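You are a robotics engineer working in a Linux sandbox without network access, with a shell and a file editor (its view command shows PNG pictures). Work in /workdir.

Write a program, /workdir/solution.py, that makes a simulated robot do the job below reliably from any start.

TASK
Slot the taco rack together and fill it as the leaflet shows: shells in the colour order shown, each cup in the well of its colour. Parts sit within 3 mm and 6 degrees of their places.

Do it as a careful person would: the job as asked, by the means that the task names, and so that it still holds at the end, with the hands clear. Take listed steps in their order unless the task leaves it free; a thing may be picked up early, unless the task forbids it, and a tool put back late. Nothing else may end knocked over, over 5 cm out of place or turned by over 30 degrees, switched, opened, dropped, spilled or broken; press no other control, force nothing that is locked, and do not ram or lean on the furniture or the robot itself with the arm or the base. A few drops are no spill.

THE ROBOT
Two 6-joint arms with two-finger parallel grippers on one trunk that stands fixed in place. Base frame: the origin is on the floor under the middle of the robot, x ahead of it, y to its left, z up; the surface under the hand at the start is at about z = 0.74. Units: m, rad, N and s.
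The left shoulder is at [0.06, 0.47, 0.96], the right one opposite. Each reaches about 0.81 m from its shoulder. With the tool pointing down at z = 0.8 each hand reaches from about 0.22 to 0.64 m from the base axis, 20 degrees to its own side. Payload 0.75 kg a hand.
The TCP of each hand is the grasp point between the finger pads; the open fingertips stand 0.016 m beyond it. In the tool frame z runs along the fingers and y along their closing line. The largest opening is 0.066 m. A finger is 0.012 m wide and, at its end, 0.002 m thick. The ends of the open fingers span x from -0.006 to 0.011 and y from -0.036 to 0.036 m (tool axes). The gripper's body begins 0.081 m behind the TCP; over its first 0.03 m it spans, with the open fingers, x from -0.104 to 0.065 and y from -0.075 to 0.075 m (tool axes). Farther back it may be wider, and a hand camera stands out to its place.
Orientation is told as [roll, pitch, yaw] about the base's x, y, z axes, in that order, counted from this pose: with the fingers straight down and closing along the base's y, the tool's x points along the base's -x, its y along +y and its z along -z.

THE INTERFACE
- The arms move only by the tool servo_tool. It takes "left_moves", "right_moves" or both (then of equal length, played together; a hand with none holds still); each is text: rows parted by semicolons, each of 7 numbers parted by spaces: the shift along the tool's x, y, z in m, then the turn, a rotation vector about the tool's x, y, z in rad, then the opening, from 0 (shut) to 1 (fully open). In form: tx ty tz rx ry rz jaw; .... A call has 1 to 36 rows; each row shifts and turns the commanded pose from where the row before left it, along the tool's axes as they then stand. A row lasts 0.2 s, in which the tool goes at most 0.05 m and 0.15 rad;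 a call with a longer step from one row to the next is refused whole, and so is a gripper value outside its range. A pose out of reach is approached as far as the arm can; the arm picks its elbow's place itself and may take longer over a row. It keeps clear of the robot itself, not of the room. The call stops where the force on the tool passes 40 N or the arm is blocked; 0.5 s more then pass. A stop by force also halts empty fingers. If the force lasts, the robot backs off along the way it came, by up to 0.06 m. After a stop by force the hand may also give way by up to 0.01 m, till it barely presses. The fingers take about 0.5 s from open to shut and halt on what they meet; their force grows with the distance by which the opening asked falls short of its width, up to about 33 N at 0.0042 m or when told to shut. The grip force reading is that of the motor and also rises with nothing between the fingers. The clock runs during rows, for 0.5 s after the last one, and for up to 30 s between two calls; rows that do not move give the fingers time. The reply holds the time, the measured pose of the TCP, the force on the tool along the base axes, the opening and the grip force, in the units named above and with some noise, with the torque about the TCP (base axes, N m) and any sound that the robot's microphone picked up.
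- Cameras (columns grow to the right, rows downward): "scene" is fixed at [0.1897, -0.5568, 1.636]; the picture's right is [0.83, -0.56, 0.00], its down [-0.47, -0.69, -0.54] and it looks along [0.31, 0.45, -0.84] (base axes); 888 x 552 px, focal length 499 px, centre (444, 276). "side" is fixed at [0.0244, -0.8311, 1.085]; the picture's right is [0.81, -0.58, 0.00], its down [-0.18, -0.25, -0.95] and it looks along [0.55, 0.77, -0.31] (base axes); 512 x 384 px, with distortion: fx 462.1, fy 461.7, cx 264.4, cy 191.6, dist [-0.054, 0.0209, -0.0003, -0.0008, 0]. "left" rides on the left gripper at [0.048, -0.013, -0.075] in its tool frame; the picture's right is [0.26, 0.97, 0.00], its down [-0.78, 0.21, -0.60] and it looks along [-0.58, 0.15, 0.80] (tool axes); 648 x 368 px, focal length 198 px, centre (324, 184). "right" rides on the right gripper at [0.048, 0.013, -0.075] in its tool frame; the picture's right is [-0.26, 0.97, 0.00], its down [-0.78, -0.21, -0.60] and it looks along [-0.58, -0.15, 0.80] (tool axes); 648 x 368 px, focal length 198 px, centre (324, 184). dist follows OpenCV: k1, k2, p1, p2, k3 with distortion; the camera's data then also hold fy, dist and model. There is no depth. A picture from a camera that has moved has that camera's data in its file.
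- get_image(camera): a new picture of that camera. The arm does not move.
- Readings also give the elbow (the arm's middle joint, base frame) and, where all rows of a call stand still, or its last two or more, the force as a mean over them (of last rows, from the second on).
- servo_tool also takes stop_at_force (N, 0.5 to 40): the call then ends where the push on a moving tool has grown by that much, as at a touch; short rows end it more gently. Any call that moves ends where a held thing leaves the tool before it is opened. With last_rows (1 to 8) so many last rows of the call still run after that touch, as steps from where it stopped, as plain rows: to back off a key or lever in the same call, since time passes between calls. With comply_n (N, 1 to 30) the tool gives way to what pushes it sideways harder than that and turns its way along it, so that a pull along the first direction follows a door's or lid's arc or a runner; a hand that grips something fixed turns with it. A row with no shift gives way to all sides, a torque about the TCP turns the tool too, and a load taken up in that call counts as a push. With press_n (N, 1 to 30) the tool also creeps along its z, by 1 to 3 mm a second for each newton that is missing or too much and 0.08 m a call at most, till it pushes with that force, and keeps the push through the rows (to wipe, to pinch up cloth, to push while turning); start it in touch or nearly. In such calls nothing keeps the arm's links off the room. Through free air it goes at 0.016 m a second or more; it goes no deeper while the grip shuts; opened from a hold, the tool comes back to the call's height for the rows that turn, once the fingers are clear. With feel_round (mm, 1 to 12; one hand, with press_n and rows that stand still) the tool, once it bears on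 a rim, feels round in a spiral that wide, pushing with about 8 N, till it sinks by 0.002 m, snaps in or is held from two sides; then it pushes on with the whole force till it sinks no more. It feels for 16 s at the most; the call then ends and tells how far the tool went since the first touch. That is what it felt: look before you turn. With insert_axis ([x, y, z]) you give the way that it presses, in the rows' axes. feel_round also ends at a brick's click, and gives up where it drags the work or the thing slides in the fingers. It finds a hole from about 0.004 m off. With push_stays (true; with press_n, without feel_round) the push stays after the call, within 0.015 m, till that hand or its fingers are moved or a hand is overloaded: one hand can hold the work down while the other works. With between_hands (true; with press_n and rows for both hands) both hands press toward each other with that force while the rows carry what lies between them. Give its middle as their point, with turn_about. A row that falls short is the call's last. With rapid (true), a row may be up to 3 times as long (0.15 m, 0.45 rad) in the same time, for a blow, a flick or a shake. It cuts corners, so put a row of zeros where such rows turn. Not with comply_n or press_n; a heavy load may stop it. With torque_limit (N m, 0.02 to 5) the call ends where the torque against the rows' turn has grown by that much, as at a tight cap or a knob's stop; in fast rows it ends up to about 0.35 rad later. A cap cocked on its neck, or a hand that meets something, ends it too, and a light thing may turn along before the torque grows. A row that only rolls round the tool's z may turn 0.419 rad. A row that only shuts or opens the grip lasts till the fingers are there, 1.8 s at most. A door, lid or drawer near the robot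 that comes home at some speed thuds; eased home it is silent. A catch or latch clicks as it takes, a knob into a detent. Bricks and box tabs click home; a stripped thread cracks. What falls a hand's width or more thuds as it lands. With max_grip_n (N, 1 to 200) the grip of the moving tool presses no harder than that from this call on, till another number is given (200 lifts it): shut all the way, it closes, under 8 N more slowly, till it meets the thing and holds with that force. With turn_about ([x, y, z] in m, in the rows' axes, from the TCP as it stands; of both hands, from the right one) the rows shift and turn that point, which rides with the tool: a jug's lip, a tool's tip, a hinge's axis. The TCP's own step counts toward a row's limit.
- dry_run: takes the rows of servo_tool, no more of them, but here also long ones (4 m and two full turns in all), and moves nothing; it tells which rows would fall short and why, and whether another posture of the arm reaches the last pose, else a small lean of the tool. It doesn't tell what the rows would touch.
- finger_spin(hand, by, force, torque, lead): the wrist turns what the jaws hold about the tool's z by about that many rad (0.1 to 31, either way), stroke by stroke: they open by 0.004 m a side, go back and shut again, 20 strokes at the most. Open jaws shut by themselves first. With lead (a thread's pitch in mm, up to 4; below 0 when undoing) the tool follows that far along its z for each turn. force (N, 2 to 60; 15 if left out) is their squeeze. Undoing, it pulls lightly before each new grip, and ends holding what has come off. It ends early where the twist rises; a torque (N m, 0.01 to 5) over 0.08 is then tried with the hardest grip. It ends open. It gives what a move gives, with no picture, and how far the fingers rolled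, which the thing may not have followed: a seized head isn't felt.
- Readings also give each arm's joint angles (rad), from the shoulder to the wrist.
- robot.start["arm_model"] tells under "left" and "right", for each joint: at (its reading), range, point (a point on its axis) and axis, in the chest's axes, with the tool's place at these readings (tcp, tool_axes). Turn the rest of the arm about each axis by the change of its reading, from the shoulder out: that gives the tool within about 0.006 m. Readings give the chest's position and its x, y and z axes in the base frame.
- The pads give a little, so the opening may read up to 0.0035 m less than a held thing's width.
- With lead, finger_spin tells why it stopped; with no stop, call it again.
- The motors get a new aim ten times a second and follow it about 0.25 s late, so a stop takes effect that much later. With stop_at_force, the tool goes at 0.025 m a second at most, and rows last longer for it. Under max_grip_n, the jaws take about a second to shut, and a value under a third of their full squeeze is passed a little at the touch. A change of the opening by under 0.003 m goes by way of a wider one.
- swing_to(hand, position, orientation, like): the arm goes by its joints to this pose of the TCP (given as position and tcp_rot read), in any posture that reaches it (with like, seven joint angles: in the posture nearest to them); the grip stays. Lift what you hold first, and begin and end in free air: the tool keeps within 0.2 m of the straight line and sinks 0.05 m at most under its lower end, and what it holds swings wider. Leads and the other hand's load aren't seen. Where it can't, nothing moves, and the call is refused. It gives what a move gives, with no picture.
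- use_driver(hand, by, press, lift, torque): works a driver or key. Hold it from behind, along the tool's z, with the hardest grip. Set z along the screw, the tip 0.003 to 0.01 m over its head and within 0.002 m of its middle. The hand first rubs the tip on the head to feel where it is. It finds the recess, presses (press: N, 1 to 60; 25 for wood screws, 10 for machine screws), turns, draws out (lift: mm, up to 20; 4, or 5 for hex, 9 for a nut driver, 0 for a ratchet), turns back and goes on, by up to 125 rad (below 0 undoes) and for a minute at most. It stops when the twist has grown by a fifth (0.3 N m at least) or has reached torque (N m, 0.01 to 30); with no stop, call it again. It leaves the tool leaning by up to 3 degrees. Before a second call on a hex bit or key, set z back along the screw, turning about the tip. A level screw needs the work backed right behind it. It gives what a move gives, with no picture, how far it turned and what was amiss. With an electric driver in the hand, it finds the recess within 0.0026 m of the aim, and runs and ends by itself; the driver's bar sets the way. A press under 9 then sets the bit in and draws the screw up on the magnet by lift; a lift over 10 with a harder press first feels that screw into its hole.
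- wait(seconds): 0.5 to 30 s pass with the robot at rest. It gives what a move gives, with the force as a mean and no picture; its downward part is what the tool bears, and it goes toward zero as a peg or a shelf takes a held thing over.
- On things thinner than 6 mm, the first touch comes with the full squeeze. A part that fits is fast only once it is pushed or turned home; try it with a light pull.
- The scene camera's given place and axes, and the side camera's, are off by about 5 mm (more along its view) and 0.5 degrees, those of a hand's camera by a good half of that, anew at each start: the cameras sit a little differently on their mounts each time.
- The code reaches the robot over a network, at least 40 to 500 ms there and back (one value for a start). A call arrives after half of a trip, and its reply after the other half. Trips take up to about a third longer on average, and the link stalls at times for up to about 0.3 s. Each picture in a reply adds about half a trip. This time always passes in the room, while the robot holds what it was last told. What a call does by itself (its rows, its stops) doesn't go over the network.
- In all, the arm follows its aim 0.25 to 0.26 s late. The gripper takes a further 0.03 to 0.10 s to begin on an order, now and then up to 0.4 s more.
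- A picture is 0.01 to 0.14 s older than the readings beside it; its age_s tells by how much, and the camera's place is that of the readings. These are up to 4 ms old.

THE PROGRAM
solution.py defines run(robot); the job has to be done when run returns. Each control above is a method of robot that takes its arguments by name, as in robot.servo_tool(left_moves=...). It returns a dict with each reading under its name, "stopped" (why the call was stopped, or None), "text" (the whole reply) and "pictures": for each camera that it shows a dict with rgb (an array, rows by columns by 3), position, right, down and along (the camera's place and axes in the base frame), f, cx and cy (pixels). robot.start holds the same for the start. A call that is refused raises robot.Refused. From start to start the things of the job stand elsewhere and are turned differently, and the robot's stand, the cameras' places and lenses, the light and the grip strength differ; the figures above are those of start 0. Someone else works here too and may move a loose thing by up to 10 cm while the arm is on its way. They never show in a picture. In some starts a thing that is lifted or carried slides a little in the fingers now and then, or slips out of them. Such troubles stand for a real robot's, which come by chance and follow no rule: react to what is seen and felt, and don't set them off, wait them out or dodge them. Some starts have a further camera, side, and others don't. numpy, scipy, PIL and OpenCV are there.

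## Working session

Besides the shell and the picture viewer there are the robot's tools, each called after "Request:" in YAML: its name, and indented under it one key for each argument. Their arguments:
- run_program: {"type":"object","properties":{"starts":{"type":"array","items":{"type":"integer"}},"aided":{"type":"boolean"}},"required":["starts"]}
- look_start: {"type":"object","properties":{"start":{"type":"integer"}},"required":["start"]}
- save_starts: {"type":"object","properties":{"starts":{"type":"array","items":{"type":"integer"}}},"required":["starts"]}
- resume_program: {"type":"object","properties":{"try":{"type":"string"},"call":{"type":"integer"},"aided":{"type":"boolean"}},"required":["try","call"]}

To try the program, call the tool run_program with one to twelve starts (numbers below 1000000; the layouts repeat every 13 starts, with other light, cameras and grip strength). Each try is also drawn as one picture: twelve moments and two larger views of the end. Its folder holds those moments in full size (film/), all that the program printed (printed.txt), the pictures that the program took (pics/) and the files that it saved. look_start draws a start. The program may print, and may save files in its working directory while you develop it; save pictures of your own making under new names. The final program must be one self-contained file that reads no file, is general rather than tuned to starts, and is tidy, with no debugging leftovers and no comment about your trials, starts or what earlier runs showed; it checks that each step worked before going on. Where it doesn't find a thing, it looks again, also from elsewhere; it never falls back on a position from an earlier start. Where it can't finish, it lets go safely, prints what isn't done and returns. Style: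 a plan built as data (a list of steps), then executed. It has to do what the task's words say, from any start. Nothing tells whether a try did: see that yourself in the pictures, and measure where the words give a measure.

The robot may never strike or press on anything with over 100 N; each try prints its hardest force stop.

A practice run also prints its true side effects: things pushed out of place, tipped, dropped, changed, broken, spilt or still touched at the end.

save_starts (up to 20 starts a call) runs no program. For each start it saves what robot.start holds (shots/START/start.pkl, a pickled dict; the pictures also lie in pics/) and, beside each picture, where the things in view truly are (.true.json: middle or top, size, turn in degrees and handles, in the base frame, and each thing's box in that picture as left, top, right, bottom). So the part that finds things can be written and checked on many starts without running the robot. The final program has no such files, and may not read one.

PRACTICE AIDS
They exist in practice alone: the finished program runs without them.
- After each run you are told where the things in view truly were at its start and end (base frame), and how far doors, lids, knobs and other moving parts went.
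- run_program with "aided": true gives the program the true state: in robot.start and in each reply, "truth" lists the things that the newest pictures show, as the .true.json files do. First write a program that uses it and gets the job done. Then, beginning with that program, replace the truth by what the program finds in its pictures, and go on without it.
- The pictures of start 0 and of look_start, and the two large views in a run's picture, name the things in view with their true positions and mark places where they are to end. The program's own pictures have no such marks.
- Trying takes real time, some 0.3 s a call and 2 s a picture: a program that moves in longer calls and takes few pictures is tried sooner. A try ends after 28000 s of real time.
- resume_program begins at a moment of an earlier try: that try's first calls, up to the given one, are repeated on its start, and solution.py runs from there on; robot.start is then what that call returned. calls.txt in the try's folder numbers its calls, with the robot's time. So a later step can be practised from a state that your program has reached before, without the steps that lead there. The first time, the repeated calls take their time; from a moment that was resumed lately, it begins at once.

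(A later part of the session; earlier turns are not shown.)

Request:
run_program:
  starts: [220,222,225,227,231,236]
  aided: true

```text
start 220: the program ran to its end; ended at 258 s after 80 calls; force stops 0; side effects: taco salsa is still touched; picture: runs/042_start220/film.png
truly, at the start (base frame, m): taco board middle [0.6, -0.078, 0.749], turned -86.0 degrees; cross foot middle [0.531, 0.207, 0.767], turned -57.0 degrees; notched rail middle [0.493, 0.266, 0.768], turned 33.0 degrees; cross foot middle [0.549, 0.178, 0.767], turned -57.0 degrees; notched rail middle [0.512, 0.237, 0.768], turned 33.0 degrees; taco shell middle [0.62, -0.465, 0.771], turned -107.0 degrees; taco shell middle [0.655, -0.338, 0.771], turned 48.0 degrees; taco shell middle [0.359, -0.293, 0.771], turned 93.0 degrees; taco shell middle [0.502, -0.341, 0.771], turned -171.0 degrees; guacamole cup middle [0.402, -0.155, 0.76], turned -116.0 degrees; salsa cup middle [0.451, -0.018, 0.76], turned 68.0 degrees; slotted holder middle [0.521, 0.222, 0.751], turned -57.0 degrees
truly, at the end (base frame, m): taco board middle [0.6, -0.078, 0.749], turned -86.0 degrees; cross foot middle [0.531, 0.207, 0.767], turned -57.0 degrees; notched rail middle [0.493, 0.266, 0.768], turned 33.0 degrees; cross foot middle [0.549, 0.178, 0.767], turned -57.0 degrees; notched rail middle [0.512, 0.237, 0.768], turned 33.0 degrees; taco shell middle [0.62, -0.465, 0.771], turned -107.0 degrees; taco shell middle [0.655, -0.338, 0.771], turned 48.0 degrees; taco shell middle [0.359, -0.293, 0.771], turned 93.0 degrees; taco shell middle [0.502, -0.341, 0.771], turned -171.0 degrees; guacamole cup middle [0.402, -0.155, 0.76], turned -116.0 degrees; salsa cup middle [0.414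, 0.001, 0.799], turned -58.0 degrees; slotted holder middle [0.521, 0.222, 0.751], turned -57.0 degrees; taco rack leaflet middle [0.813, -0.034, 0.873], turned -91.0 degrees; crank middle [0.38, 0.768, 0.795], turned -90.0 degrees
m, thing, [arm.look()])
  File "solution.py", line 2008, in measure_load
    return self.measure(thing, pictures, slack).support
           ~~~~~~~~~~~~^^^^^^^^^^^^^^^^^^^^^^^^
  File "solution.py", line 2471, in outer
    after(r, token, *a, **k)
    ~~~~~^^^^^^^^^^^^^^^^^^^
  File "solution.py", line 2498, in after_measure
    near = min((s for s in SEATS if s.kind is th.kind), key=lambda s: norm((job.board.pose @ s.place)[:3, 3] - th.pose[:3, 3]))
ValueError: min() iterable argument is empty

wall 354 cpu 71 MB 370

start 222: the program ran to its end; ended at 244 s after 76 calls; force stops 0; side effects: taco guacamole is still touched; picture: runs/042_start222/film.png
truly, at the start (base frame, m): taco board middle [0.622, -0.109, 0.749], turned -90.0 degrees; cross foot middle [0.571, 0.163, 0.767], turned -95.0 degrees; notched rail middle [0.577, 0.233, 0.768], turned -5.0 degrees; cross foot middle [0.568, 0.128, 0.767], turned -95.0 degrees; notched rail middle [0.574, 0.198, 0.768], turned -5.0 degrees; taco shell middle [0.678, -0.427, 0.771], turned 87.0 degrees; taco shell middle [0.433, -0.491, 0.771], turned -112.0 degrees; taco shell middle [0.292, -0.117, 0.771], turned -160.0 degrees; taco shell middle [0.41, -0.331, 0.771], turned -169.0 degrees; guacamole cup middle [0.572, -0.34, 0.76], turned -62.0 degrees; salsa cup middle [0.467, 0.027, 0.76], turned -112.0 degrees; slotted holder middle [0.572, 0.181, 0.751], turned -95.0 degrees
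truly, at the end (base frame, m): taco board middle [0.622, -0.109, 0.749], turned -90.0 degrees; cross foot middle [0.571, 0.163, 0.767], turned -95.0 degrees; notched rail middle [0.577, 0.233, 0.768], turned -5.0 degrees; cross foot middle [0.568, 0.128, 0.767], turned -95.0 degrees; notched rail middle [0.574, 0.198, 0.768], turned -5.0 degrees; taco shell middle [0.678, -0.427, 0.771], turned 87.0 degrees; taco shell middle [0.433, -0.491, 0.771], turned -112.0 degrees; taco shell middle [0.292, -0.117, 0.771], turned -160.0 degrees; taco shell middle [0.41, -0.331, 0.771], turned -169.0 degrees; guacamole cup middle [0.481, -0.268, 0.805], turned -9.0 degrees; salsa cup middle [0.467, 0.027, 0.76], turned -112.0 degrees; taco rack leaflet middle [0.818, -0.067, 0.873], turned -89.0 degrees; crank middle [0.38, 0.718, 0.795], turned -90.0 degrees; turntable middle [0.525, -0.665, 0.759], turned -90.0 degrees; crank holder middle [0.36, 0.745, 0.786], turned -90.0 degrees
m, thing, [arm.look()])
  File "solution.py", line 2008, in measure_load
    return self.measure(thing, pictures, slack).support
           ~~~~~~~~~~~~^^^^^^^^^^^^^^^^^^^^^^^^
  File "solution.py", line 2471, in outer
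    after(r, token, *a, **k)
    ~~~~~^^^^^^^^^^^^^^^^^^^
  File "solution.py", line 2498, in after_measure
    near = min((s for s in SEATS if s.kind is th.kind), key=lambda s: norm((job.board.pose @ s.place)[:3, 3] - th.pose[:3, 3]))
ValueError: min() iterable argument is empty

wall 349 cpu 70 MB 371

start 225: the program ran to its end; ended at 265 s after 83 calls; force stops 0; side effects: taco guacamole is still touched; picture: runs/042_start225/film.png
truly, at the start (base frame, m): taco board middle [0.594, -0.055, 0.749], turned 85.0 degrees; cross foot middle [0.457, 0.241, 0.767], turned -110.0 degrees; notched rail middle [0.481, 0.307, 0.768], turned -20.0 degrees; cross foot middle [0.446, 0.208, 0.767], turned -110.0 degrees; notched rail middle [0.469, 0.274, 0.768], turned -20.0 degrees; taco shell middle [0.401, -0.274, 0.771], turned -179.0 degrees; taco shell middle [0.645, -0.378, 0.771], turned -108.0 degrees; taco shell middle [0.328, -0.058, 0.771], turned -169.0 degrees; taco shell middle [0.599, -0.285, 0.771], turned -86.0 degrees; guacamole cup middle [0.442, 0.106, 0.76], turned 164.0 degrees; salsa cup middle [0.439, -0.103, 0.76], turned -33.0 degrees; slotted holder middle [0.463, 0.258, 0.751], turned -110.0 degrees
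truly, at the end (base frame, m): taco board middle [0.594, -0.055, 0.749], turned 85.0 degrees; cross foot middle [0.457, 0.241, 0.767], turned -110.0 degrees; notched rail middle [0.481, 0.307, 0.768], turned -20.0 degrees; cross foot middle [0.446, 0.208, 0.767], turned -110.0 degrees; notched rail middle [0.469, 0.274, 0.768], turned -20.0 degrees; taco shell middle [0.401, -0.274, 0.771], turned -179.0 degrees; taco shell middle [0.645, -0.378, 0.771], turned -108.0 degrees; taco shell middle [0.384, -0.094, 0.771], turned -167.0 degrees; taco shell middle [0.599, -0.285, 0.771], turned -86.0 degrees; guacamole cup middle [0.379, 0.109, 0.806], turned -43.0 degrees; salsa cup middle [0.439, -0.103, 0.76], turned -33.0 degrees; slotted holder middle [0.463, 0.258, 0.751], turned -110.0 degrees; turntable middle [0.525, -0.615, 0.759], turned -90.0 degrees
m, thing, [arm.look()])
  File "solution.py", line 2008, in measure_load
    return self.measure(thing, pictures, slack).support
           ~~~~~~~~~~~~^^^^^^^^^^^^^^^^^^^^^^^^
  File "solution.py", line 2471, in outer
    after(r, token, *a, **k)
    ~~~~~^^^^^^^^^^^^^^^^^^^
  File "solution.py", line 2498, in after_measure
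    near = min((s for s in SEATS if s.kind is th.kind), key=lambda s: norm((job.board.pose @ s.place)[:3, 3] - th.pose[:3, 3]))
ValueError: min() iterable argument is empty

wall 381 cpu 80 MB 369

start 227: the program ran to its end; ended at 258 s after 75 calls; force stops 0; side effects: taco salsa is still touched; picture: runs/042_start227/film.png
truly, at the start (base frame, m): taco board middle [0.527, -0.012, 0.749], turned -89.0 degrees; cross foot middle [0.553, 0.345, 0.767], turned -90.0 degrees; notched rail middle [0.552, 0.415, 0.768], turned 0.0 degrees; cross foot middle [0.553, 0.31, 0.767], turned -90.0 degrees; notched rail middle [0.552, 0.38, 0.768], turned 0.0 degrees; taco shell middle [0.54, -0.362, 0.771], turned 83.0 degrees; taco shell middle [0.714, -0.289, 0.771], turned 3.0 degrees; taco shell middle [0.516, -0.245, 0.771], turned -91.0 degrees; taco shell middle [0.326, -0.121, 0.771], turned 71.0 degrees; guacamole cup middle [0.365, 0.043, 0.76], turned 114.0 degrees; salsa cup middle [0.396, 0.277, 0.76], turned 75.0 degrees; slotted holder middle [0.553, 0.362, 0.751], turned -90.0 degrees
truly, at the end (base frame, m): taco board middle [0.527, -0.012, 0.749], turned -89.0 degrees; cross foot middle [0.553, 0.345, 0.767], turned -90.0 degrees; notched rail middle [0.552, 0.415, 0.768], turned 0.0 degrees; cross foot middle [0.553, 0.31, 0.767], turned -90.0 degrees; notched rail middle [0.552, 0.38, 0.768], turned 0.0 degrees; taco shell middle [0.54, -0.362, 0.771], turned 83.0 degrees; taco shell middle [0.714, -0.289, 0.771], turned 3.0 degrees; taco shell middle [0.516, -0.245, 0.771], turned -91.0 degrees; taco shell middle [0.326, -0.121, 0.771], turned 71.0 degrees; guacamole cup middle [0.365, 0.043, 0.76], turned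 114.0 degrees; salsa cup middle [0.402, 0.286, 0.807], turned -77.0 degrees; slotted holder middle [0.553, 0.362, 0.751], turned -90.0 degrees; turntable middle [0.525, -0.515, 0.759], turned -90.0 degrees
m, thing, [arm.look()])
  File "solution.py", line 2008, in measure_load
    return self.measure(thing, pictures, slack).support
           ~~~~~~~~~~~~^^^^^^^^^^^^^^^^^^^^^^^^
  File "solution.py", line 2471, in outer
    after(r, token, *a, **k)
    ~~~~~^^^^^^^^^^^^^^^^^^^
  File "solution.py", line 2498, in after_measure
    near = min((s for s in SEATS if s.kind is th.kind), key=lambda s: norm((job.board.pose @ s.place)[:3, 3] - th.pose[:3, 3]))
ValueError: min() iterable argument is empty

wall 376 cpu 75 MB 386

start 231: the program ran to its end; ended at 354 s after 114 calls; force stops 0; side effects: taco guacamole is still touched; picture: runs/042_start231/film.png
truly, at the start (base frame, m): taco board middle [0.548, -0.047, 0.749], turned -92.0 degrees; cross foot middle [0.439, 0.242, 0.767], turned -63.0 degrees; notched rail middle [0.407, 0.305, 0.768], turned 27.0 degrees; cross foot middle [0.455, 0.211, 0.767], turned -63.0 degrees; notched rail middle [0.423, 0.274, 0.768], turned 27.0 degrees; taco shell middle [0.589, -0.429, 0.771], turned -169.0 degrees; taco shell middle [0.684, -0.307, 0.771], turned 89.0 degrees; taco shell middle [0.349, -0.391, 0.771], turned -169.0 degrees; taco shell middle [0.348, -0.198, 0.771], turned 68.0 degrees; guacamole cup middle [0.446, -0.34, 0.76], turned 2.0 degrees; salsa cup middle [0.395, -0.007, 0.76], turned -53.0 degrees; slotted holder middle [0.431, 0.258, 0.751], turned -63.0 degrees
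truly, at the end (base frame, m): taco board middle [0.548, -0.047, 0.749], turned -92.0 degrees; cross foot middle [0.439, 0.242, 0.767], turned -63.0 degrees; notched rail middle [0.407, 0.305, 0.768], turned 27.0 degrees; cross foot middle [0.455, 0.211, 0.767], turned -63.0 degrees; notched rail middle [0.423, 0.274, 0.768], turned 27.0 degrees; taco shell middle [0.589, -0.429, 0.771], turned -169.0 degrees; taco shell middle [0.684, -0.307, 0.771], turned 89.0 degrees; taco shell middle [0.349, -0.391, 0.771], turned -169.0 degrees; taco shell middle [0.348, -0.198, 0.771], turned 68.0 degrees; guacamole cup middle [0.482, -0.292, 0.806], turned 168.0 degrees; salsa cup middle [0.395, -0.007, 0.76], turned -53.0 degrees; turntable middle [0.525, -0.615, 0.759], turned -90.0 degrees; slotted holder middle [0.431, 0.258, 0.751], turned -63.0 degrees; taco rack leaflet middle [0.801, 0.018, 0.873], turned -92.0 degrees; crank middle [0.38, 0.768, 0.795], turned -90.0 degrees
tip: the right arm stopped: stopped in row 7 (right hand): the held thing left the tool; the commanded pose is now the measured one
stock: the toppled green cup has been moved
stock: the toppled green cup has been moved
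stock: the toppled green cup has been moved
m, thing, [arm.look()])
  File "solution.py", line 2008, in measure_load
    return self.measure(thing, pictures, slack).support
           ~~~~~~~~~~~~^^^^^^^^^^^^^^^^^^^^^^^^
  File "solution.py", line 2471, in outer
    after(r, token, *a, **k)
    ~~~~~^^^^^^^^^^^^^^^^^^^
  File "solution.py", line 2498, in after_measure
    near = min((s for s in SEATS if s.kind is th.kind), key=lambda s: norm((job.board.pose @ s.place)[:3, 3] - th.pose[:3, 3]))
ValueError: min() iterable argument is empty

wall 445 cpu 89 MB 369

start 236: the program ran to its end; ended at 265 s after 78 calls; force stops 0; side effects: none; picture: runs/042_start236/film.png
truly, at the start (base frame, m): taco board middle [0.634, -0.09, 0.749], turned -91.0 degrees; cross foot middle [0.58, 0.207, 0.767], turned -102.0 degrees; notched rail middle [0.595, 0.275, 0.768], turned -12.0 degrees; cross foot middle [0.572, 0.173, 0.767], turned -102.0 degrees; notched rail middle [0.587, 0.241, 0.768], turned -12.0 degrees; taco shell middle [0.7, -0.462, 0.771], turned -66.0 degrees; taco shell middle [0.634, -0.345, 0.771], turned -102.0 degrees; taco shell middle [0.477, -0.293, 0.771], turned 37.0 degrees; taco shell middle [0.492, -0.453, 0.771], turned 37.0 degrees; guacamole cup middle [0.46, 0.053, 0.76], turned -24.0 degrees; salsa cup middle [0.479, -0.097, 0.76], turned -12.0 degrees; slotted holder middle [0.583, 0.224, 0.751], turned -102.0 degrees
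truly, at the end (base frame, m): taco board middle [0.634, -0.09, 0.749], turned -91.0 degrees; cross foot middle [0.58, 0.207, 0.767], turned -102.0 degrees; notched rail middle [0.595, 0.275, 0.768], turned -12.0 degrees; cross foot middle [0.572, 0.173, 0.767], turned -102.0 degrees; notched rail middle [0.587, 0.241, 0.768], turned -12.0 degrees; taco shell middle [0.7, -0.462, 0.771], turned -66.0 degrees; taco shell middle [0.634, -0.345, 0.771], turned -102.0 degrees; taco shell middle [0.477, -0.293, 0.771], turned 37.0 degrees; taco shell middle [0.492, -0.453, 0.771], turned 37.0 degrees; guacamole cup middle [0.46, 0.053, 0.76], turned -24.0 degrees; salsa cup middle [0.476, -0.144, 0.766], turned 57.0 degrees; crank middle [0.43, 0.718, 0.795], turned -90.0 degrees; crank holder middle [0.41, 0.745, 0.786], turned -90.0 degrees
The taco rack is built and filled.
END -- -- -- -- -- -- -- -- -- --
wall 387 cpu 79 MB 372
```

```bash
cd /workdir; ls dev dev/src; wc -l dev/src/*; cat dev/hook.py; cat dev/tiptest.py; cat dev/build.sh; cat dev/s.sh
```

```text
dev:
base.py
build.sh
ck.py
e039.txt
e040.txt
e1.py
e2.py
e3.py
e_common.py
eb.py
eb2.py
ed.py
endchk.py
final_039.py
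fingerpics.pkl
fits.pkl
fits2.pkl
fw.py
hook.py
hp.py
hq.py
kin.py
layouts.pkl
ld.py
lf.py
lg.py
lib.py
mc.py
mcases.pkl
mock.py
mont.py
mounts.pkl
moves.pkl
mv.py
of.py
probe_tail.py
ps.py
rb.py
rect.py
replay.py
res.sh
s.sh
s10.py
s11.py
s2.py
s3.py
s4.py
s5.py
s6.py
s7.py
s8.py
s9.py
sc.py
scases.pkl
src
src_009
src_024
src_025
src_031
src_032
src_033pre
src_034pre
src_037
src_037pre
src_039
sv.py
sw.py
t.py
t1.py
t10.py
t11.py
t12.py
t13.py
t14.py
t15.py
t2.py
t3.py
t4.py
t5.py
t6.py
t7.py
t8.py
t9.py
tiptest.py
tp.py
ts.py
tv.py
up.py
v
v7.pkl
vb.py
w1.py

dev/src:
a_geo.py
b_shape.py
c_kit.py
d_vision.py
e_arm.py
f_things.py
g_plan.py
h_bench.py
i_job.py
   152 dev/src/a_geo.py
   127 dev/src/b_shape.py
   107 dev/src/c_kit.py
   375 dev/src/d_vision.py
   300 dev/src/e_arm.py
   227 dev/src/f_things.py
   255 dev/src/g_plan.py
   386 dev/src/h_bench.py
   466 dev/src/i_job.py
  2395 total


# ---------------------------------------------------------------- development harness
import pickle, time, traceback, builtins
np.set_printoptions(linewidth=220, suppress=True, precision=1)
class Tape:
    def __init__(s, name): s.name, s.f = name, None
    def append(s, item):
        if globals().get('REPLAY'): return
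        s.f = s.f or open(s.name, 'wb')
        s.f.write((item + '\n').encode()) if isinstance(item, str) else pickle.dump(item, s.f)
        s.f.flush()
LOG, NOTES, CALLS, STATE, VIEWS = Tape('log.pkl'), Tape('notes.txt'), [0], {'truth': [], 'clock': 0, 'job': None}, Tape('views.pkl')
STOP_AFTER = None


def note(*a):
    NOTES.append('[%d %.0fs] ' % (CALLS[0], STATE['clock']) + ' '.join(('%.2f' % x) if isinstance(x, float) else str(x) for x in a))


def print(*a):
    note('PRINT', *a); builtins.print(*a)


class Spy:
    def __init__(s, robot):
        s.robot, s.start, s.Refused = robot, robot.start, robot.Refused
        LOG.append(('start', {}, robot.start))

    def __getattr__(s, name):
        def call(**k):
            r = getattr(s.robot, name)(**k)
            CALLS[0] += 1
            STATE['clock'] = r.get('clock', STATE['clock'])
            if name == 'get_image': STATE['truth'] = r.get('truth') or []
            if r.get('stopped'): note('STOPPED', r['stopped'])
            for l in r['text'].split('\n'):
                if 'sound' in l or 'heard' in l: note('SOUND', l)
            keep = dict(r)
            if r.get('pictures'):
                keep['pictures'] = {c: {**d, 'rgb': cv2.imencode('.png', np.asarray(d['rgb']))[1]} for c, d in r['pictures'].items()}
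            LOG.append((name, k, keep))
            return r
        return call


TRUE_NAME = {'board': 'taco board', 'holder': 'slotted holder', 'yellow shell': 'taco shell', 'purple shell': 'taco shell',
             'red cup': 'salsa cup', 'green cup': 'guacamole cup'}


def tpose(t):
    y = t['yaw'] * DEG + (np.pi / 2 if t['name'] in ('cross foot', 'taco shell', 'slotted holder') else 0)
    return flat(*t['centre'], y)


def versus(thing, pose=None):
    """estimate minus truth, in the thing's axes"""
    pose = thing.pose if pose is None else pose
    c = pose @ frame(thing.kind.middle)
    ts = [t for t in STATE['truth'] if t['name'] == TRUE_NAME.get(thing.kind.name.replace('toppled ', '').replace('upturned ', ''), thing.kind.name)]
    if not ts: return 'T?'
    t = min(ts, key=lambda t: norm(c[:3, 3] - t['centre']))
    d = (c[:3, 3] - t['centre']) @ c[:3, :3]
    return 'T%s y%.0f t%s' % (np.round(d * 1e3).astype(int), wrap(yaw_of(c) - yaw_of(tpose(t)), np.pi) / DEG * (len(thing.kind.twins) < 3), t['tilt'])


def show(step):
    return '%s%s' % (step[:3] * 1e3, step[3:] / DEG)


def spy_on(owner, name, after, before=None):
    inner = getattr(owner, name) if not isinstance(owner, dict) else owner[name]
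    def outer(*a, **k):
        token = before(*a, **k) if before else None
        r = inner(*a, **k)
        after(r, token, *a, **k)
        return r
    if isinstance(owner, dict): owner[name] = outer
    else: setattr(owner, name, outer)


def snap(job, picture, thing, tag):
    pictures = picture if isinstance(picture, list) else [picture]
    for p in pictures:
        VIEWS.append(dict(call=p.call, camera=p.camera, pose=p.pose.copy(), gain=p.gain_, tag=tag, thing=job.things.index(thing),
                          blockers=[([k for k, s in NAMED.items() if s is sh][0], q) for sh, q in p.blockers],
                          things=[(t.kind.name, t.pose.copy()) for t in job.things]))


NAMED = {'f1': FINGERS[1], 'f-1': FINGERS[-1], 'palm': PALM, 'wrist': WRIST, 'link': LINK, 'trunk': TRUNK[0]}
G_ = globals()
nothing = lambda *a, **k: None
def tagpic(r, _, arm):
    r.call, r.camera, r.gain_ = CALLS[0], arm.side, arm.gain
spy_on(Arm, 'look', tagpic)
spy_on(Job, '__init__', lambda r, _, job, robot: STATE.update(job=job))
spy_on(Bench, 'candidates', lambda r, _, job, pic, th, kind, *a: note('  cand', kind.name, ' | '.join('%.2f %s %s' % (m, np.round(p[:2, 3] * 100).astype(int), versus(th, p)) for m, p in sorted(r, key=lambda o: -o[0]) if m > .2)))
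spy_on(Bench, 'fit_near', lambda r, _, job, arm, pic, th, guess, *a: note('  fit', arm.side[0], th.kind.name, 'merit', float(r[0]), 'sup', r[1].support, r[1].count, show(gap(guess, r[1].pose)), versus(th, r[1].pose)))
spy_on(Bench, 'sight', lambda r, _, job, arm, pic, th, *a, **k: snap(job, pic, th, 'sight'))
spy_on(Bench, 'anchor', lambda r, old, job, arm, pic: r or note('  anchor failed', arm.side))
def after_measure(r, old, job, th, pics, slack):
    snap(job, pics, th, 'measure')
    near = min((s for s in SEATS if s.kind is th.kind), key=lambda s: norm((job.board.pose @ s.place)[:3, 3] - th.pose[:3, 3]))
    off = min((gap(SAME, inverse(job.board.pose @ near.place @ tw) @ th.pose) for tw in th.kind.twins), key=lambda g: norm(g[3:]))
    note('  meas', th.kind.name, len(pics), 'sup', float(r.support), 'sig', float(norm(r.slack[:2]) * 1e3), 'd', show(gap(SAME, inverse(old) @ th.place)), ('seat ' + show(off)) if norm(off[:3]) < .08 else '', versus(th), 'B', versus(job.board))
spy_on(Bench, 'measure', after_measure, lambda job, th, *a: th.place)
def after_gauge(r, _, job, th, pics):
    snap(job, pics, th, 'gauge')
    near = min((s for s in SEATS if s.kind is th.kind), key=lambda s: norm((job.board.pose @ s.place)[:3, 3] - th.pose[:3, 3]))
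    off = inverse(job.board.pose @ near.place) @ th.pose
    note('  gauge', th.kind.name, len(pics), 'doubt', float(r * 1e3), 'middle', (carry(off, th.kind.middle) - th.kind.middle) * 1e3, 'angle', float(misplacement(th.kind, th.pose, job.board.pose @ near.place)[1] / DEG), versus(th), 'B', versus(job.board))
spy_on(Bench, 'gauge', after_gauge)
spy_on(Arm, 'settle', lambda r, c, arm, pose, *a: note('  settle', arm.side[0], CALLS[0] - c, show(gap(pose, arm.pose)), 'bias', show(arm.bias)), lambda *a: CALLS[0])
spy_on(Job, 'tug', nothing, lambda job, th, side, tug: note('tug', th.kind.name, side, th.pose[:2, 3] * 100, yaw_of(th.pose) / DEG, 'tilt', np.arccos(-tug.way[0][2, 2]) / DEG, 'draw' * (tug.closed < OPEN)))
spy_on(Arm, 'swing', nothing, lambda arm, p: note('swing', arm.side))
spy_on(Arm, 'set_jaws', lambda r, _, arm, w, **k: (w == 0 or abs(w - CRADLE) < .79 * MM) and note('  shut', arm.width * 1e3, show(gap(arm.goal, arm.pose))))
spy_on(G_, 'find_mount', lambda r, _, side, *a: note('mount', side, float(r[1]), show(gap(drawn_mount(side), r[0]))))
spy_on(G_, 'find_offsets', lambda r, _, s, b: len(s) % 5 or note('offsets', r[0]['left'] * 1e3, r[0]['right'] * 1e3, r[2]))
spy_on(G_, 'plan_haul', lambda r, _, *a: note('haul', r and (round(float(r.cost), 1), r.way[-1][:2, 3] * 100, round(yaw_of(r.way[-1]) / DEG), r.side, r.pinch[1:], int(r.steps), [t.kind.name for t in r.in_the_way])))
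spy_on(Job, 'pick', nothing, lambda job, th, c: note('pick', th.kind.name, c.side, 'cost', float(c.cost), 'grip', int(c.grip), th.pose[:2, 3] * 100))
spy_on(Job, 'put_down', nothing, lambda job, arm, th, p: note('put down', th.kind.name, p[:2, 3] * 100))
spy_on(Job, 'let_go', nothing, lambda job, arm, th, p: note('let go'))
spy_on(Job, 'lower', lambda r, *a: note('lowered', r), lambda *a: note('lower'))
spy_on(Bench, 'watch', lambda r, _, job, arm, th, pose, *a: note('watch', r, 'range', norm((arm.pose @ arm.mount)[:3, 3] - pose[:3, 3]), carry(inverse(pose), (arm.pose @ arm.mount)[:3, 3]) * 100))
CHECKS, RESUME = {}, None
def checkpoint(job, step):
    ref = lambda b: None if b is None else b.side if isinstance(b, Arm) else job.things.index(b)
    CHECKS[CALLS[0]] = pickle.dumps(dict(step=step.name, call=CALLS[0], scene_pose=job.scene_pose,
        arms={s: {k: v for k, v in vars(a).items() if k not in ('robot', 'lens')} for s, a in job.arms.items()},
        lens={s: (a.lens.f, a.lens.centre, a.lens.size) for s, a in job.arms.items()},
        things=[(t.place, ref(t.bearer), t.lost) for t in job.things], filled={k: ref(t) for k, t in job.filled.items()}))
    if not G_.get('REPLAY'): pickle.dump(CHECKS, open('checks.pkl', 'wb'))
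def restore(job, d):
    ref = lambda b: None if b is None else job.arms[b] if isinstance(b, str) else job.things[b]
    for s, a in job.arms.items():
        vars(a).update(d['arms'][s]); a.lens = View(SAME, *d['lens'][s])
    for t, (p, b, l) in zip(job.things, d['things']): t.place, t.bearer, t.lost = p, ref(b), l
    job.scene_pose, job.filled = d['scene_pose'], {k: ref(t) for k, t in d['filled'].items()}
    [LOG.append(('start', {}, {})) for _ in range(d['call'])]; CALLS[0] = d['call']
    job.overview()
def before_step(job, step, *a):
    if RESUME and not CHECKS: restore(job, RESUME)
    STATE['step'] = step
    checkpoint(job, step)
    note('STEP', step.name)
    if STOP_AFTER is not None and STOP_AFTER in STATE.get('last', ''): raise SystemExit
    STATE['last'] = step.name
spy_on(Job, 'sits', lambda r, _, job, th, seat, *a, **k: note('SITS', seat.name, r))
spy_on(Job, 'recover', lambda r, _, job, **k: (checkpoint(job, STATE['step']), note('RECOVERED')))
spy_on(Job, 'set_in', nothing, lambda job, *a: (checkpoint(job, STATE['step']), note('SET_IN')))
spy_on(G_, 'carry_out', nothing, before_step)
real_run = run


def end_state(spy):
    truth = spy.get_image(camera='scene').get('truth')
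    if not truth: return
    boards = [t for t in truth if t['name'] == 'taco board']
    if not boards: return builtins.print('END no board')
    B = flat(*boards[0]['centre'][:2], TABLE, boards[0]['yaw'] * DEG)
    if STATE['job'] and abs(wrap(yaw_of(B) - yaw_of(STATE['job'].board.pose))) > 2: B = B @ HALF_TURNS[1]
    out = []
    for seat in SEATS:
        c = carry(seat.place, seat.kind.middle)
        ts = [t for t in truth if t['name'] == TRUE_NAME.get(seat.kind.name, seat.kind.name)]
        if not ts: out.append('?'); continue
        t = min(ts, key=lambda t: norm(carry(inverse(B), t['centre']) - c))
        d = (carry(inverse(B), t['centre']) - c) * 1e3
        y = wrap(yaw_of(tpose(t)) - yaw_of(B @ seat.place), np.pi) / DEG * (len(seat.kind.twins) < 3)
        out.append('--' if norm(d) > 30 else '%.0f,%.0f,%.0f' % tuple(d) + ('y%.0f' % y if abs(y) > 2.5 else '') + ('t%d' % t['tilt'] if t['tilt'] > 2 else '') + '!' * (norm(d) > 3 or abs(y) > 6 or t['tilt'] > 6))
    print('END ' + ' '.join(out).replace('-0', '0'))


def run(robot):
    t = time.time()
    try:
        spy = Spy(robot)
        if RESUME:
            del PLAN[:[s.name for s in PLAN].index(RESUME['step'])]
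            blank = dict(rgb=np.zeros((4, 4, 3), np.uint8), f=1, cx=1, cy=1, position=Z, right=X, down=Y, along=Z)
            spy.start = {'pictures': {c: blank for c in ('scene', 'left', 'right')}}
            for s in SHOULDERS: spy.start.update({s + '_position': X, s + '_tcp_rot': X, s + '_width': 0})
        real_run(spy)
        end_state(spy)
    except SystemExit:
        pass
    except Exception:
        note(traceback.format_exc())
        builtins.print(traceback.format_exc()[-500:])
    import resource
    print('wall %.0f cpu %.0f MB %d' % (time.time() - t, time.process_time(), resource.getrusage(0).ru_maxrss // 1024))


spy_on(Job, 'examine', lambda r, _, job, th: note('EXAMINED', th.kind.name, th.pose[:2, 3] * 100, yaw_of(th.pose) / DEG, versus(th)))

def tip_once(job, thing):
    kind = thing.kind; lean = (0, 81 * DEG)[kind.postures.index(kind)]
    old = kind.righted; kind.righted = cup_resting(lean + RIGHTING) @ inverse(cup_resting(lean))
    try: job.turn_over(thing)
    finally: kind.righted = old
def tip_test(job):
    job.survey()
    k = int(abs(job.robot.start['left_position'][1]) * 1e4)
    thing = job.parts[8 + k % 2]
    for _ in range(4):
        if thing.kind is thing.kind.postures[2]: break
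        tip_once(job, thing); job.examine(thing)
    thing.kind = thing.kind.postures[0]; thing.lose(); note('TIPPED')
PLAN[1:] = [Step('tip', tip_test), Step('stock', Job.take_stock), Step('away', Job.withdraw)]
#!/bin/bash
cd /workdir/dev
if [ "$1" = final ]; then cat src/*.py > ../solution.py; else cat src/*.py hook.py "$@" > ../solution.py; fi
python -m py_compile ../solution.py && wc -l ../solution.py; rm -rf ../__pycache__
#!/bin/bash
# s.sh RUN from to [all]: short notes
awk -F'[][ ]' -v a=$2 -v b=$3 '$2>=a && $2<=b' /workdir/runs/$1/notes.txt | { [ -n "$4" ] && cat || grep -v "settle\|  fit"; } | sed 's/ d \[[^]]*\]\[[^]]*\]//; s/ B T.*//; s/ [0-9]*s\]/]/; s/  */ /g; s/ bias.*//' | cut -c1-130
```

```bash
cd /workdir; cat dev/src/h_bench.py
```

```text
# ---------------------------------------------------------------- knowing the table and moving over it

REGION = grid((0.17, 0.86), (-0.66, 0.5), 6 * MM)
BACKDROP = grid((0.55, 0.95), (-0.35, 0.4), 6 * MM)
PARKS = [(0.22, 0.42, 1.0), (0.24, 0.17, 1.04)]
SURE, LIKELY = 0.55, 0.38
ROUGHLY = np.array([7 * MM, 7 * MM, 0, 0, 0, 3 * DEG])
NEARLY = np.array([2 * MM, 2 * MM, 0, 0, 0, 0.8 * DEG])
LOOSE = np.array([2 * MM, 1.5 * MM, 1.5 * MM, 2 * DEG, 1.5 * DEG, 1 * DEG])
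RESTING = np.array([2 * MM, 0.7 * MM, 0.5 * MM, DEG, 0.3 * DEG, 0.3 * DEG])
SEATED = np.array([4 * MM, 2 * MM, 0, 2 * DEG, 0, 1.5 * DEG])


class Bench:
    """The arms and the things, with the means to look at them and to move among them."""

    def __init__(self, robot):
        self.robot = robot
        self.arms = {side: Arm(robot, side) for side in SHOULDERS}
        self.board, self.holder = Thing(BOARD_KIND), Thing(HOLDER_KIND)
        self.bystanders = [Thing(TURNTABLE_KIND), Thing(LEAFLET_KIND)]
        self.parts = [Thing(kind, frame((0, y, 6 * MM)), self.holder) for kind, y in HOLDER_STOCK]
        self.parts += [Thing(kind) for kind in LOOSE_STOCK]
        self.things = [self.board, self.holder, *self.bystanders, *self.parts]
        self.scene_pose = camera_pose(robot.start['pictures']['scene'])
        self.scene, self.decoys, self.filled, self.reviewed = None, [], {}, set()

    def other(self, arm):
        return next(other for other in self.arms.values() if other is not arm)

    def load(self, arm):
        return next((thing for thing in self.parts if thing.bearer is arm), None)

    def bodies(self, *without):
        return [thing.body for thing in self.things if thing not in without]

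    def group(self, root):
        """The things that rest on a thing, with itself."""
        return [thing for thing in self.things if thing.root is root]

    def outline(self, root):
        return [(thing.kind.shape, inverse(root.pose) @ thing.pose) for thing in self.group(root)]

    # ------------------------------------------------------------ moving

    def missing(self):
        return [thing for thing in self.things if thing.lost and thing not in self.bystanders]

    def way_to(self, arm, goal, bodies=()):
        """A clear way for a hand, or None; and points on the hand and on its load."""
        load, points = self.load(arm), hand_points(max(arm.width, arm.jaw * OPEN))
        if load:
            points = np.vstack([points, carry(load.place, load.kind.points)])
        floor = [(PALM_FLOOR[0], raised(SAME, 0.06))] if self.missing() else []
        routes = [route] if load and load.kind.stands else [route, joint_route]
        return clear_way(arm.side, arm.goal, goal, points, [*FURNITURE, *floor, *self.bodies(load), *bodies], routes), points

    def in_the_way(self, other, poses, points):
        """Whether an arm comes near the points on their way through the poses, and nearer than it is at first."""
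        rooms = clearance(carry(np.array(poses), points), other.bodies)
        return rooms.min() < min(0.025, rooms[0] - 2 * MM)

    def travel(self, arm, goal, then=()):
        """Take a hand to a pose through free air; the other arm makes room for that, and for the poses after it."""
        way, points = self.way_to(arm, goal)
        if way is None and not self.load(arm):
            self.park(arm)
            way, points = self.way_to(arm, goal)
        if way is None:
            raise Trouble(f'the {arm.side} arm has no clear way')
        other = self.other(arm)
        if self.in_the_way(other, [*way, *then], points) and not self.load(other):
            self.park(other)
        arm.follow(way)

    def park(self, arm, spot=PARKS[0]):
        goal = pointing(np.multiply(spot, (1, arm.sign, 1)), 0)
        if arm.on_track and norm(gap(arm.goal, goal)) < 0.01:
            return
        way = arm.on_track and (self.way_to(arm, goal, self.other(arm).bodies)[0] or self.way_to(arm, goal)[0])
        if way:
            arm.follow(way)
        else:
            self.lift_clear(arm)
            arm.swing(goal)

    def lift_clear(self, arm, height=0.15):
        rise = TABLE + height - carry(arm.goal, TIP)[2]
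        if rise > 0:
            arm.shift(within_reach(arm.side, raised(arm.goal, rise)), 0.015)

    def clear_viewpoints(self, arm, tools, bodies=()):
        """(cost, tool) of those viewpoints that the arm can take with room to spare, the easiest first."""
        bodies = [*FURNITURE, *self.bodies(), *bodies]
        costs = strain(arm.side, tools) + 4 * np.linalg.norm(tools[:, :3, 3] - arm.goal[:3, 3], axis=1)
        able = np.isfinite(costs)
        costs[able] += crowding(clearance(carry(tools[able], hand_points(OPEN)), bodies), 0.025, 0.045)
        return [(costs[index], tools[index]) for index in np.argsort(costs) if np.isfinite(costs[index])]

    def doubt(self, arm, tool, thing, pose):
        """How far (in mm, squared) the ends of a thing at a pose might be off on the board, once seen from a tool pose."""
        view, shape, others = arm.view_from(tool), thing.kind.shape, self.bodies(thing, self.board) + self.other(arm).bodies
        anchor = foresee(view, BOARD, self.board.pose, self.board_slack(arm), [*others, (shape, pose)])
        view.tie_to(self.board.pose, anchor.slack)
        slack = freedom(pose, pose, LOOSE)
        fit = weighed(view, pose, slack, foresee(view, shape, pose, np.c_[slack, view.slack_at(pose)], others))
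        lengthwise = 3 * np.sum((pose[:3, 0] @ fit.slack[:3] / MM) ** 2) if thing.kind.cradle else 0
        return np.sum((fit.slack.T * np.repeat([1, shape.radius / 2], 3) / MM) ** 2) + lengthwise

    def watch(self, arm, thing, pose, bodies=()):
        """Put a hand where its camera best sees a thing at a pose, and the board; tells whether there is such a place."""
        tools = viewpoints(arm, carry(pose, thing.kind.middle), (0.2, 0.24, 0.29), range(-60, 61, 30),
                           (22, 32, 45, 60, 72), (12, 24))
        clear = self.clear_viewpoints(arm, np.array([*tools, arm.goal]), [*bodies, *self.other(arm).bodies])
        options = [(cost + 10 * self.doubt(arm, tool, thing, pose), tool) for cost, tool in clear[:300]]
        tried = []
        for _, tool in sorted(options, key=lambda option: option[0])[:16]:
            if len(tried) < 2 and all(norm(gap(tool, other)[:3]) > 0.06 for other in tried):
                arm.set_jaws(OPEN, wait=False)
                way, points = self.way_to(arm, tool)
                if way and not self.in_the_way(self.other(arm), way, points):
                    arm.follow(way)
                    tried.append(tool)
                    if self.anchor(arm, arm.look()):
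                        break
        return bool(tried)

    # ------------------------------------------------------------ finding things

    def overview(self, data=None):
        data = data or self.robot.get_image(camera='scene')['pictures']['scene']
        arms = [body for arm in self.arms.values() for body in arm.bodies]
        self.scene = Picture(data, self.scene_pose, Picture(data, self.scene_pose, blockers=arms).table_gain(), arms)
        return self.scene

    def candidates(self, picture, thing, kind, region=REGION):
        """(merit, pose) of the places where a picture may show a thing that rests on the table as that kind."""
        parts = [(kind.shape, SAME), *self.outline(thing)[1:]]
        others = [other.body for other in self.things if not other.root.lost and other.root is not thing]
        whole_turn = (0, 2 * np.pi / len(kind.twins))
        special = {LEAFLET_KIND: ((-0.3, 0.3), BACKDROP), TURNTABLE_KIND: ((0, 0.01), region)}
        yaws, region = special.get(kind, (whole_turn, region))
        found = spot(picture, parts, [(STANDING, yaws)], kind.key, region, others, 5 if kind.stands else 3)
        if len(kind.twins) > 2:
            ring = at_height(circle(0.040), 0.03)
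            woods = [lookup(picture.tone('wood'), picture.project(carry(pose, ring))).mean() for _, pose in found]
            found = [(merit * (1 - excess(wood, 0.4, 0.6)), pose) for (merit, pose), wood in zip(found, woods)]
        return [(merit, level(pose)) for merit, pose in found]

    def finds_near(self, picture, thing, kind):
        """(merit, pose) of the free places round a thing's last one where a picture may show it as that kind."""
        nearby = REGION[np.linalg.norm(REGION - carry(thing.pose, kind.key[1])[:2], axis=1) < 0.15]
        return [(merit, pose) for merit, pose in self.candidates(picture, thing, kind, nearby) if self.vacant(thing, pose)]

    def vacant(self, thing, pose):
        """Whether a thing could stand at a pose: no other is known there, and it was not looked for there in vain."""
        core = carry(pose, at_height((np.vstack([thing.kind.sole, thing.kind.middle]) + thing.kind.middle)[:, :2] / 2, 0.01))
        known = [other.body for other in self.things if not other.root.lost and other.root is not thing]
        in_vain = sum(kind is thing.kind and norm(gap(place, pose)[:2]) < 0.03 for kind, place in self.decoys)
        return clearance(core, known) > 0 and in_vain < 2

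    def outlooks(self):
        """Pictures of the table, from ever more places."""
        for park in PARKS:
            for arm in self.arms.values():
                self.park(arm, park)
            yield self.overview()
        for arm in self.arms.values():
            self.park(arm)
        for arm, (x, y, heading) in itertools.product(self.arms.values(), ((0.42, 0.36, 0), (0.33, 0.14, -0.6))):
            if not self.load(arm):
                arm.set_jaws(OPEN, wait=False)
                self.travel(arm, pointing((x, y * arm.sign, 0.98), heading * arm.sign, 40 * DEG))
                yield arm.look()

    def allot(self, sought, finds, least):
        """Give the sought things their places, the best seen first, so that a look-alike can't keep a true one out.

        sought holds each one's former place. Returns the merit of each that got a place.
        """
        merits = {}
        for thing, place in sought.items():
            thing.place, thing.lost = place, True
        for merit, pose, kind in sorted(finds, key=lambda find: -find[0]):
            thing = next((thing for thing in sought if thing.lost and thing.kind is kind), None)
            if thing and merit > (LIKELY if thing in self.bystanders else least) and self.vacant(thing, pose):
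                thing.place, thing.lost, merits[thing] = pose, False, merit
        return merits

    def survey(self, needed=None):
        """Look for the things whose places are not known, until those that are needed are found."""
        needed, sought = needed or self.missing(), {thing: thing.place for thing in self.things if thing.lost}
        if not any(thing.lost for thing in needed):
            return
        finds, merits = [], {}
        for count, picture in enumerate(self.outlooks()):
            for kind in dict.fromkeys(thing.kind for thing in sought):
                for thing in [thing for thing in sought if thing.kind is kind and merits.get(thing, 0) < SURE][:1]:
                    finds += [(merit, pose, kind) for posture in (kind.postures if thing.upset else [kind])
                              for merit, pose in self.candidates(picture, thing, posture)]
                merits = self.allot(sought, finds, SURE if count < len(PARKS) else LIKELY)
            if not any(thing.lost for thing in needed):
                return
        self.decoys.clear()
        raise Trouble('not found: ' + ', '.join(thing.kind.name for thing in needed if thing.lost))

    def fit_near(self, arm, picture, thing, guess, sizes, wobble=1.0):
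        """(merit, fit) of a standing thing, with all that rests on it, near a guess in a hand's picture."""
        parts, others = self.outline(thing), self.bodies(*self.group(thing)) + self.other(arm).bodies
        slack = np.c_[freedom(guess, guess, sizes), arm.wobble(guess, wobble)]
        fit = locate(picture, parts, guess, slack, others)
        return np.sqrt(fit.support * likeness(picture, parts, fit.pose, others)), fit

    def sight(self, arm, picture, thing, sizes, wobble=1.0):
        """Place a standing thing by a hand's picture, which is searched if the thing isn't where it was."""
        last = level(thing.pose)
        merit, fit = self.fit_near(arm, picture, thing, last, sizes, wobble)
        if merit < SURE:
            fits = [self.fit_near(arm, picture, thing, guess, ROUGHLY, wobble)
                    for _, guess in self.finds_near(picture, thing, thing.kind)]
            merit, fit = max([(merit, fit), *fits], key=lambda option: option[0])
        if merit < LIKELY:
            thing.lose()
            self.decoys.append((thing.kind, last))
            raise Trouble(f'the {thing.kind.name} is not where it was')
        thing.place = fit.pose
        return gap(last, fit.pose)

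    def approach(self, thing, eyes):
        """Bring a hand's camera near a thing on the table, away from the eyes that have looked already; returns the arm."""
        middle, options = carry(thing.pose, thing.kind.middle), []
        for arm in self.arms.values():
            for cost, tool in self.clear_viewpoints(arm, viewpoints(arm, middle, (0.17, 0.22), (-30, 0, 30), (32, 45))):
                eye = (tool @ arm.mount)[:3, 3]
                if not hidden(eye, middle[None], self.bodies(thing)).any():
                    options.append((cost + sum(8 * ramp(norm(eye - other), 0.2, 0) for other in eyes), arm, tool))
        if not options:
            raise Trouble(f'no camera can be brought to the {thing.kind.name}')
        _, arm, tool = cheapest(options)
        self.park(self.other(arm))
        arm.set_jaws(OPEN, wait=False)
        self.travel(arm, tool)
        return arm

    def examine(self, thing):
        """Look from close by and from two sides at a thing that may have fallen over, and tell how it lies."""
        merits, best, eyes = dict.fromkeys(thing.kind.postures, 0), {}, []
        for _ in range(2):
            picture = self.approach(thing, eyes).look()
            eyes.append(picture.pose[:3, 3])
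            for kind in merits:
                merit, pose = max(self.finds_near(picture, thing, kind), key=lambda find: find[0], default=(0, None))
                merits[kind] += merit
                if merit > best.get(kind, (LIKELY,))[0]:
                    best[kind] = merit, pose
        if not best:
            self.decoys.append((thing.kind, thing.pose))
            thing.lose()
            raise Trouble(f'the {thing.kind.name} is not where it was')
        thing.kind = max(best, key=merits.get)
        thing.place = best[thing.kind][1]

    # ------------------------------------------------------------ measuring

    def board_slack(self, arm):
        return np.c_[freedom(self.board.pose, self.board.pose, NEARLY), arm.wobble(self.board.pose, 1.5)]

    def anchor(self, arm, picture):
        """The fit of the board to a hand's picture, found with the rack once that stands; None where too little shows."""
        rack = RACK_SEATS if all(seat.name in self.filled for seat in RACK_SEATS) else []
        parts = [(BOARD, SAME), *((seat.kind.shape, seat.place) for seat in rack)]
        board, slack, arm_bodies = level(self.board.pose), self.board_slack(arm), self.other(arm).bodies
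        others = self.bodies(self.board, *(self.filled[seat.name] for seat in rack))
        fit = locate(picture, parts, board, slack, others + arm_bodies)
        alone = refine(picture, parts[:1], board, slack, fit.pose, self.bodies(self.board) + arm_bodies, (2, 2, 1.5, 1.5))
        return next((fit for fit in (alone, fit) if fit.support > 0.55 and fit.count > 25), None)

    def pictures_of_rack(self, arms):
        """A picture from each hand, placed so that all agree on the board as the last one sees it."""
        pictures = [arm.look() for arm in arms]
        fits = [self.anchor(arm, picture) for arm, picture in zip(arms, pictures)]
        if fits[-1]:
            self.board.place = fits[-1].pose
        elif len(arms) > 1 and not any(fits) and norm(self.sight(arms[0], pictures[0], self.board, ROUGHLY)[:2]) > 0.01:
            raise Trouble('the board has been moved')
        for arm, picture, fit in zip(arms, pictures, fits):
            picture.blockers += self.other(arm).bodies
            picture.pose = self.board.pose @ inverse(fit.pose) @ picture.pose if fit else picture.pose
            picture.tie_to(self.board.pose, fit.slack if fit else self.board_slack(arm))
        return pictures

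    def measure(self, thing, pictures, slack):
        """Place a part by pictures; returns the fit, with its support in the first, which is to be the most telling."""
        def fit_to(picture, pose, slack):
            fit = locate(picture, [(thing.kind.shape, SAME)], pose, np.c_[slack, picture.slack_at(pose)],
                         self.bodies(thing), thing.kind.reach)
            return weighed(picture, pose, slack, fit._replace(support=fit.support * (fit.count > 15)))

        best = fit_to(pictures[0], thing.pose, slack)
        if best.support < 0.65:
            best = max(best, fit_to(pictures[0], thing.pose, 3 * slack), key=lambda fit: fit.support)
        if best.support > LIKELY:
            for picture in pictures[1:]:
                fit = fit_to(picture, best.pose, best.slack)
                best = fit._replace(support=best.support) if fit.support > LIKELY else best
            thing.put(best.pose, thing.bearer)
        return best

    def gauge(self, thing, pictures):
        """Place a part that is down in its seat, by each picture on its own and by what was measured of it before.

        Returns how far off that may be.
        """
        board, estimates = self.board.pose, []
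        for picture in pictures:
            pose = thing.pose
            for _ in range(2):
                slack = freedom(pose, pose, SEATED)
                fit = refine(picture, [(thing.kind.shape, SAME)], pose, np.c_[slack, picture.slack_at(pose)], None,
                             self.bodies(thing), narrowing(thing.kind.reach))
                pose, _, _, slack = weighed(picture, pose, slack, fit)
            if fit.support > LIKELY and fit.count > 15:
                estimates.append((inverse(board) @ pose, turned(slack, inverse(board))))
        if thing.gauged:
            place, slack = thing.gauged
            estimates.append((place, np.c_[slack, freedom(place, place, SEATED / 4)]))
        if not estimates:
            return np.inf
        thing.gauged = place, slack = fused(estimates)
        thing.put(board @ place, thing.bearer)
        return norm(slack[:2])

    # ------------------------------------------------------------ calibration

    def calibration_views(self, arm):
        """Five poses that show the board, as unlike in their joint angles as can be had with ease."""
        tools = np.vstack([viewpoints(arm, carry(self.board.pose, (x, 0, BOARD_TOP)), (0.22, 0.28), (-30, 0, 30))
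                           for x in (-0.08, 0.08)])
        tools = tools[carry(tools, hand_points(OPEN))[..., 2].min(1) > TABLE + 0.085]
        costs, tools = map(np.array, zip(*self.clear_viewpoints(arm, tools)))
        joints, chosen = joints_for(arm.side, tools) * (3, 2, 2, 1, 1.5, 0.7), [costs.argmin()]
        while len(chosen) < 5:
            chosen.append((np.linalg.norm(joints[:, None] - joints[chosen], axis=2).min(1) - 0.15 * costs).argmax())
        return tools[chosen[:1] + sorted(chosen[1:], key=lambda index: joints[index, 5])]

    def calibrate_camera(self, arm):
        for spot in ((0.29, 0.22), (0.32, 0.38), (0.30, 0.06)):
            self.travel(arm, pointing((spot[0], spot[1] * arm.sign, 0.885), 0, -22 * DEG))
            pictures, widths = [], []
            for width in (OPEN / 2, OPEN):
                arm.set_jaws(width)
                pictures.append(arm.look())
                widths.append(arm.width)
            mount, support = find_mount(arm.side, pictures, widths)
            if support > 0.75:
                arm.mount = mount
                return
        raise Trouble(f'the {arm.side} camera does not show its fingers well')

    def calibrate(self):
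        """Find how the cameras sit and how far the joints' readings are off, from pictures of the board."""
        self.survey([self.board])
        seen_from_afar, sightings = self.board.pose, []
        for arm in self.arms.values():
            self.calibrate_camera(arm)
            for count, tool in enumerate(self.calibration_views(arm)):
                self.travel(arm, tool)
                board = self.board.pose
                self.sight(arm, arm.look(), self.board, ROUGHLY, wobble=(10, 6, 4, 3, 3)[count])
                sightings.append((arm.side, arm.joints, inverse(arm.pose) @ self.board.pose))
                offsets, self.board.place, misfits = find_offsets(sightings, level(board))
                for each in self.arms.values():
                    each.offsets, each.goal = offsets[each.side], tool_at(each.side, joints_for(each.side, each.goal)
                                                                          + offsets[each.side] - each.offsets)
            self.park(arm)
        if np.median(misfits.reshape(2, -1), axis=1).max() > 3:
            raise Trouble('the views of the board disagree')
        board, picture = self.board.pose, self.overview()
        slack = freedom(board, self.scene_pose, [8 * MM, 8 * MM, 15 * MM] + [0.7 * DEG] * 3)
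        fits = [refine(picture, [(BOARD, SAME)], board, slack, start) for start in
                (seen_from_afar, search(picture, [(BOARD, SAME)], board, slack))]
        self.scene_pose = board @ inverse(max(fits, key=lambda fit: fit.count).pose) @ self.scene_pose
        for thing in self.things:
            thing.lost = thing.bearer is None and thing is not self.board
```

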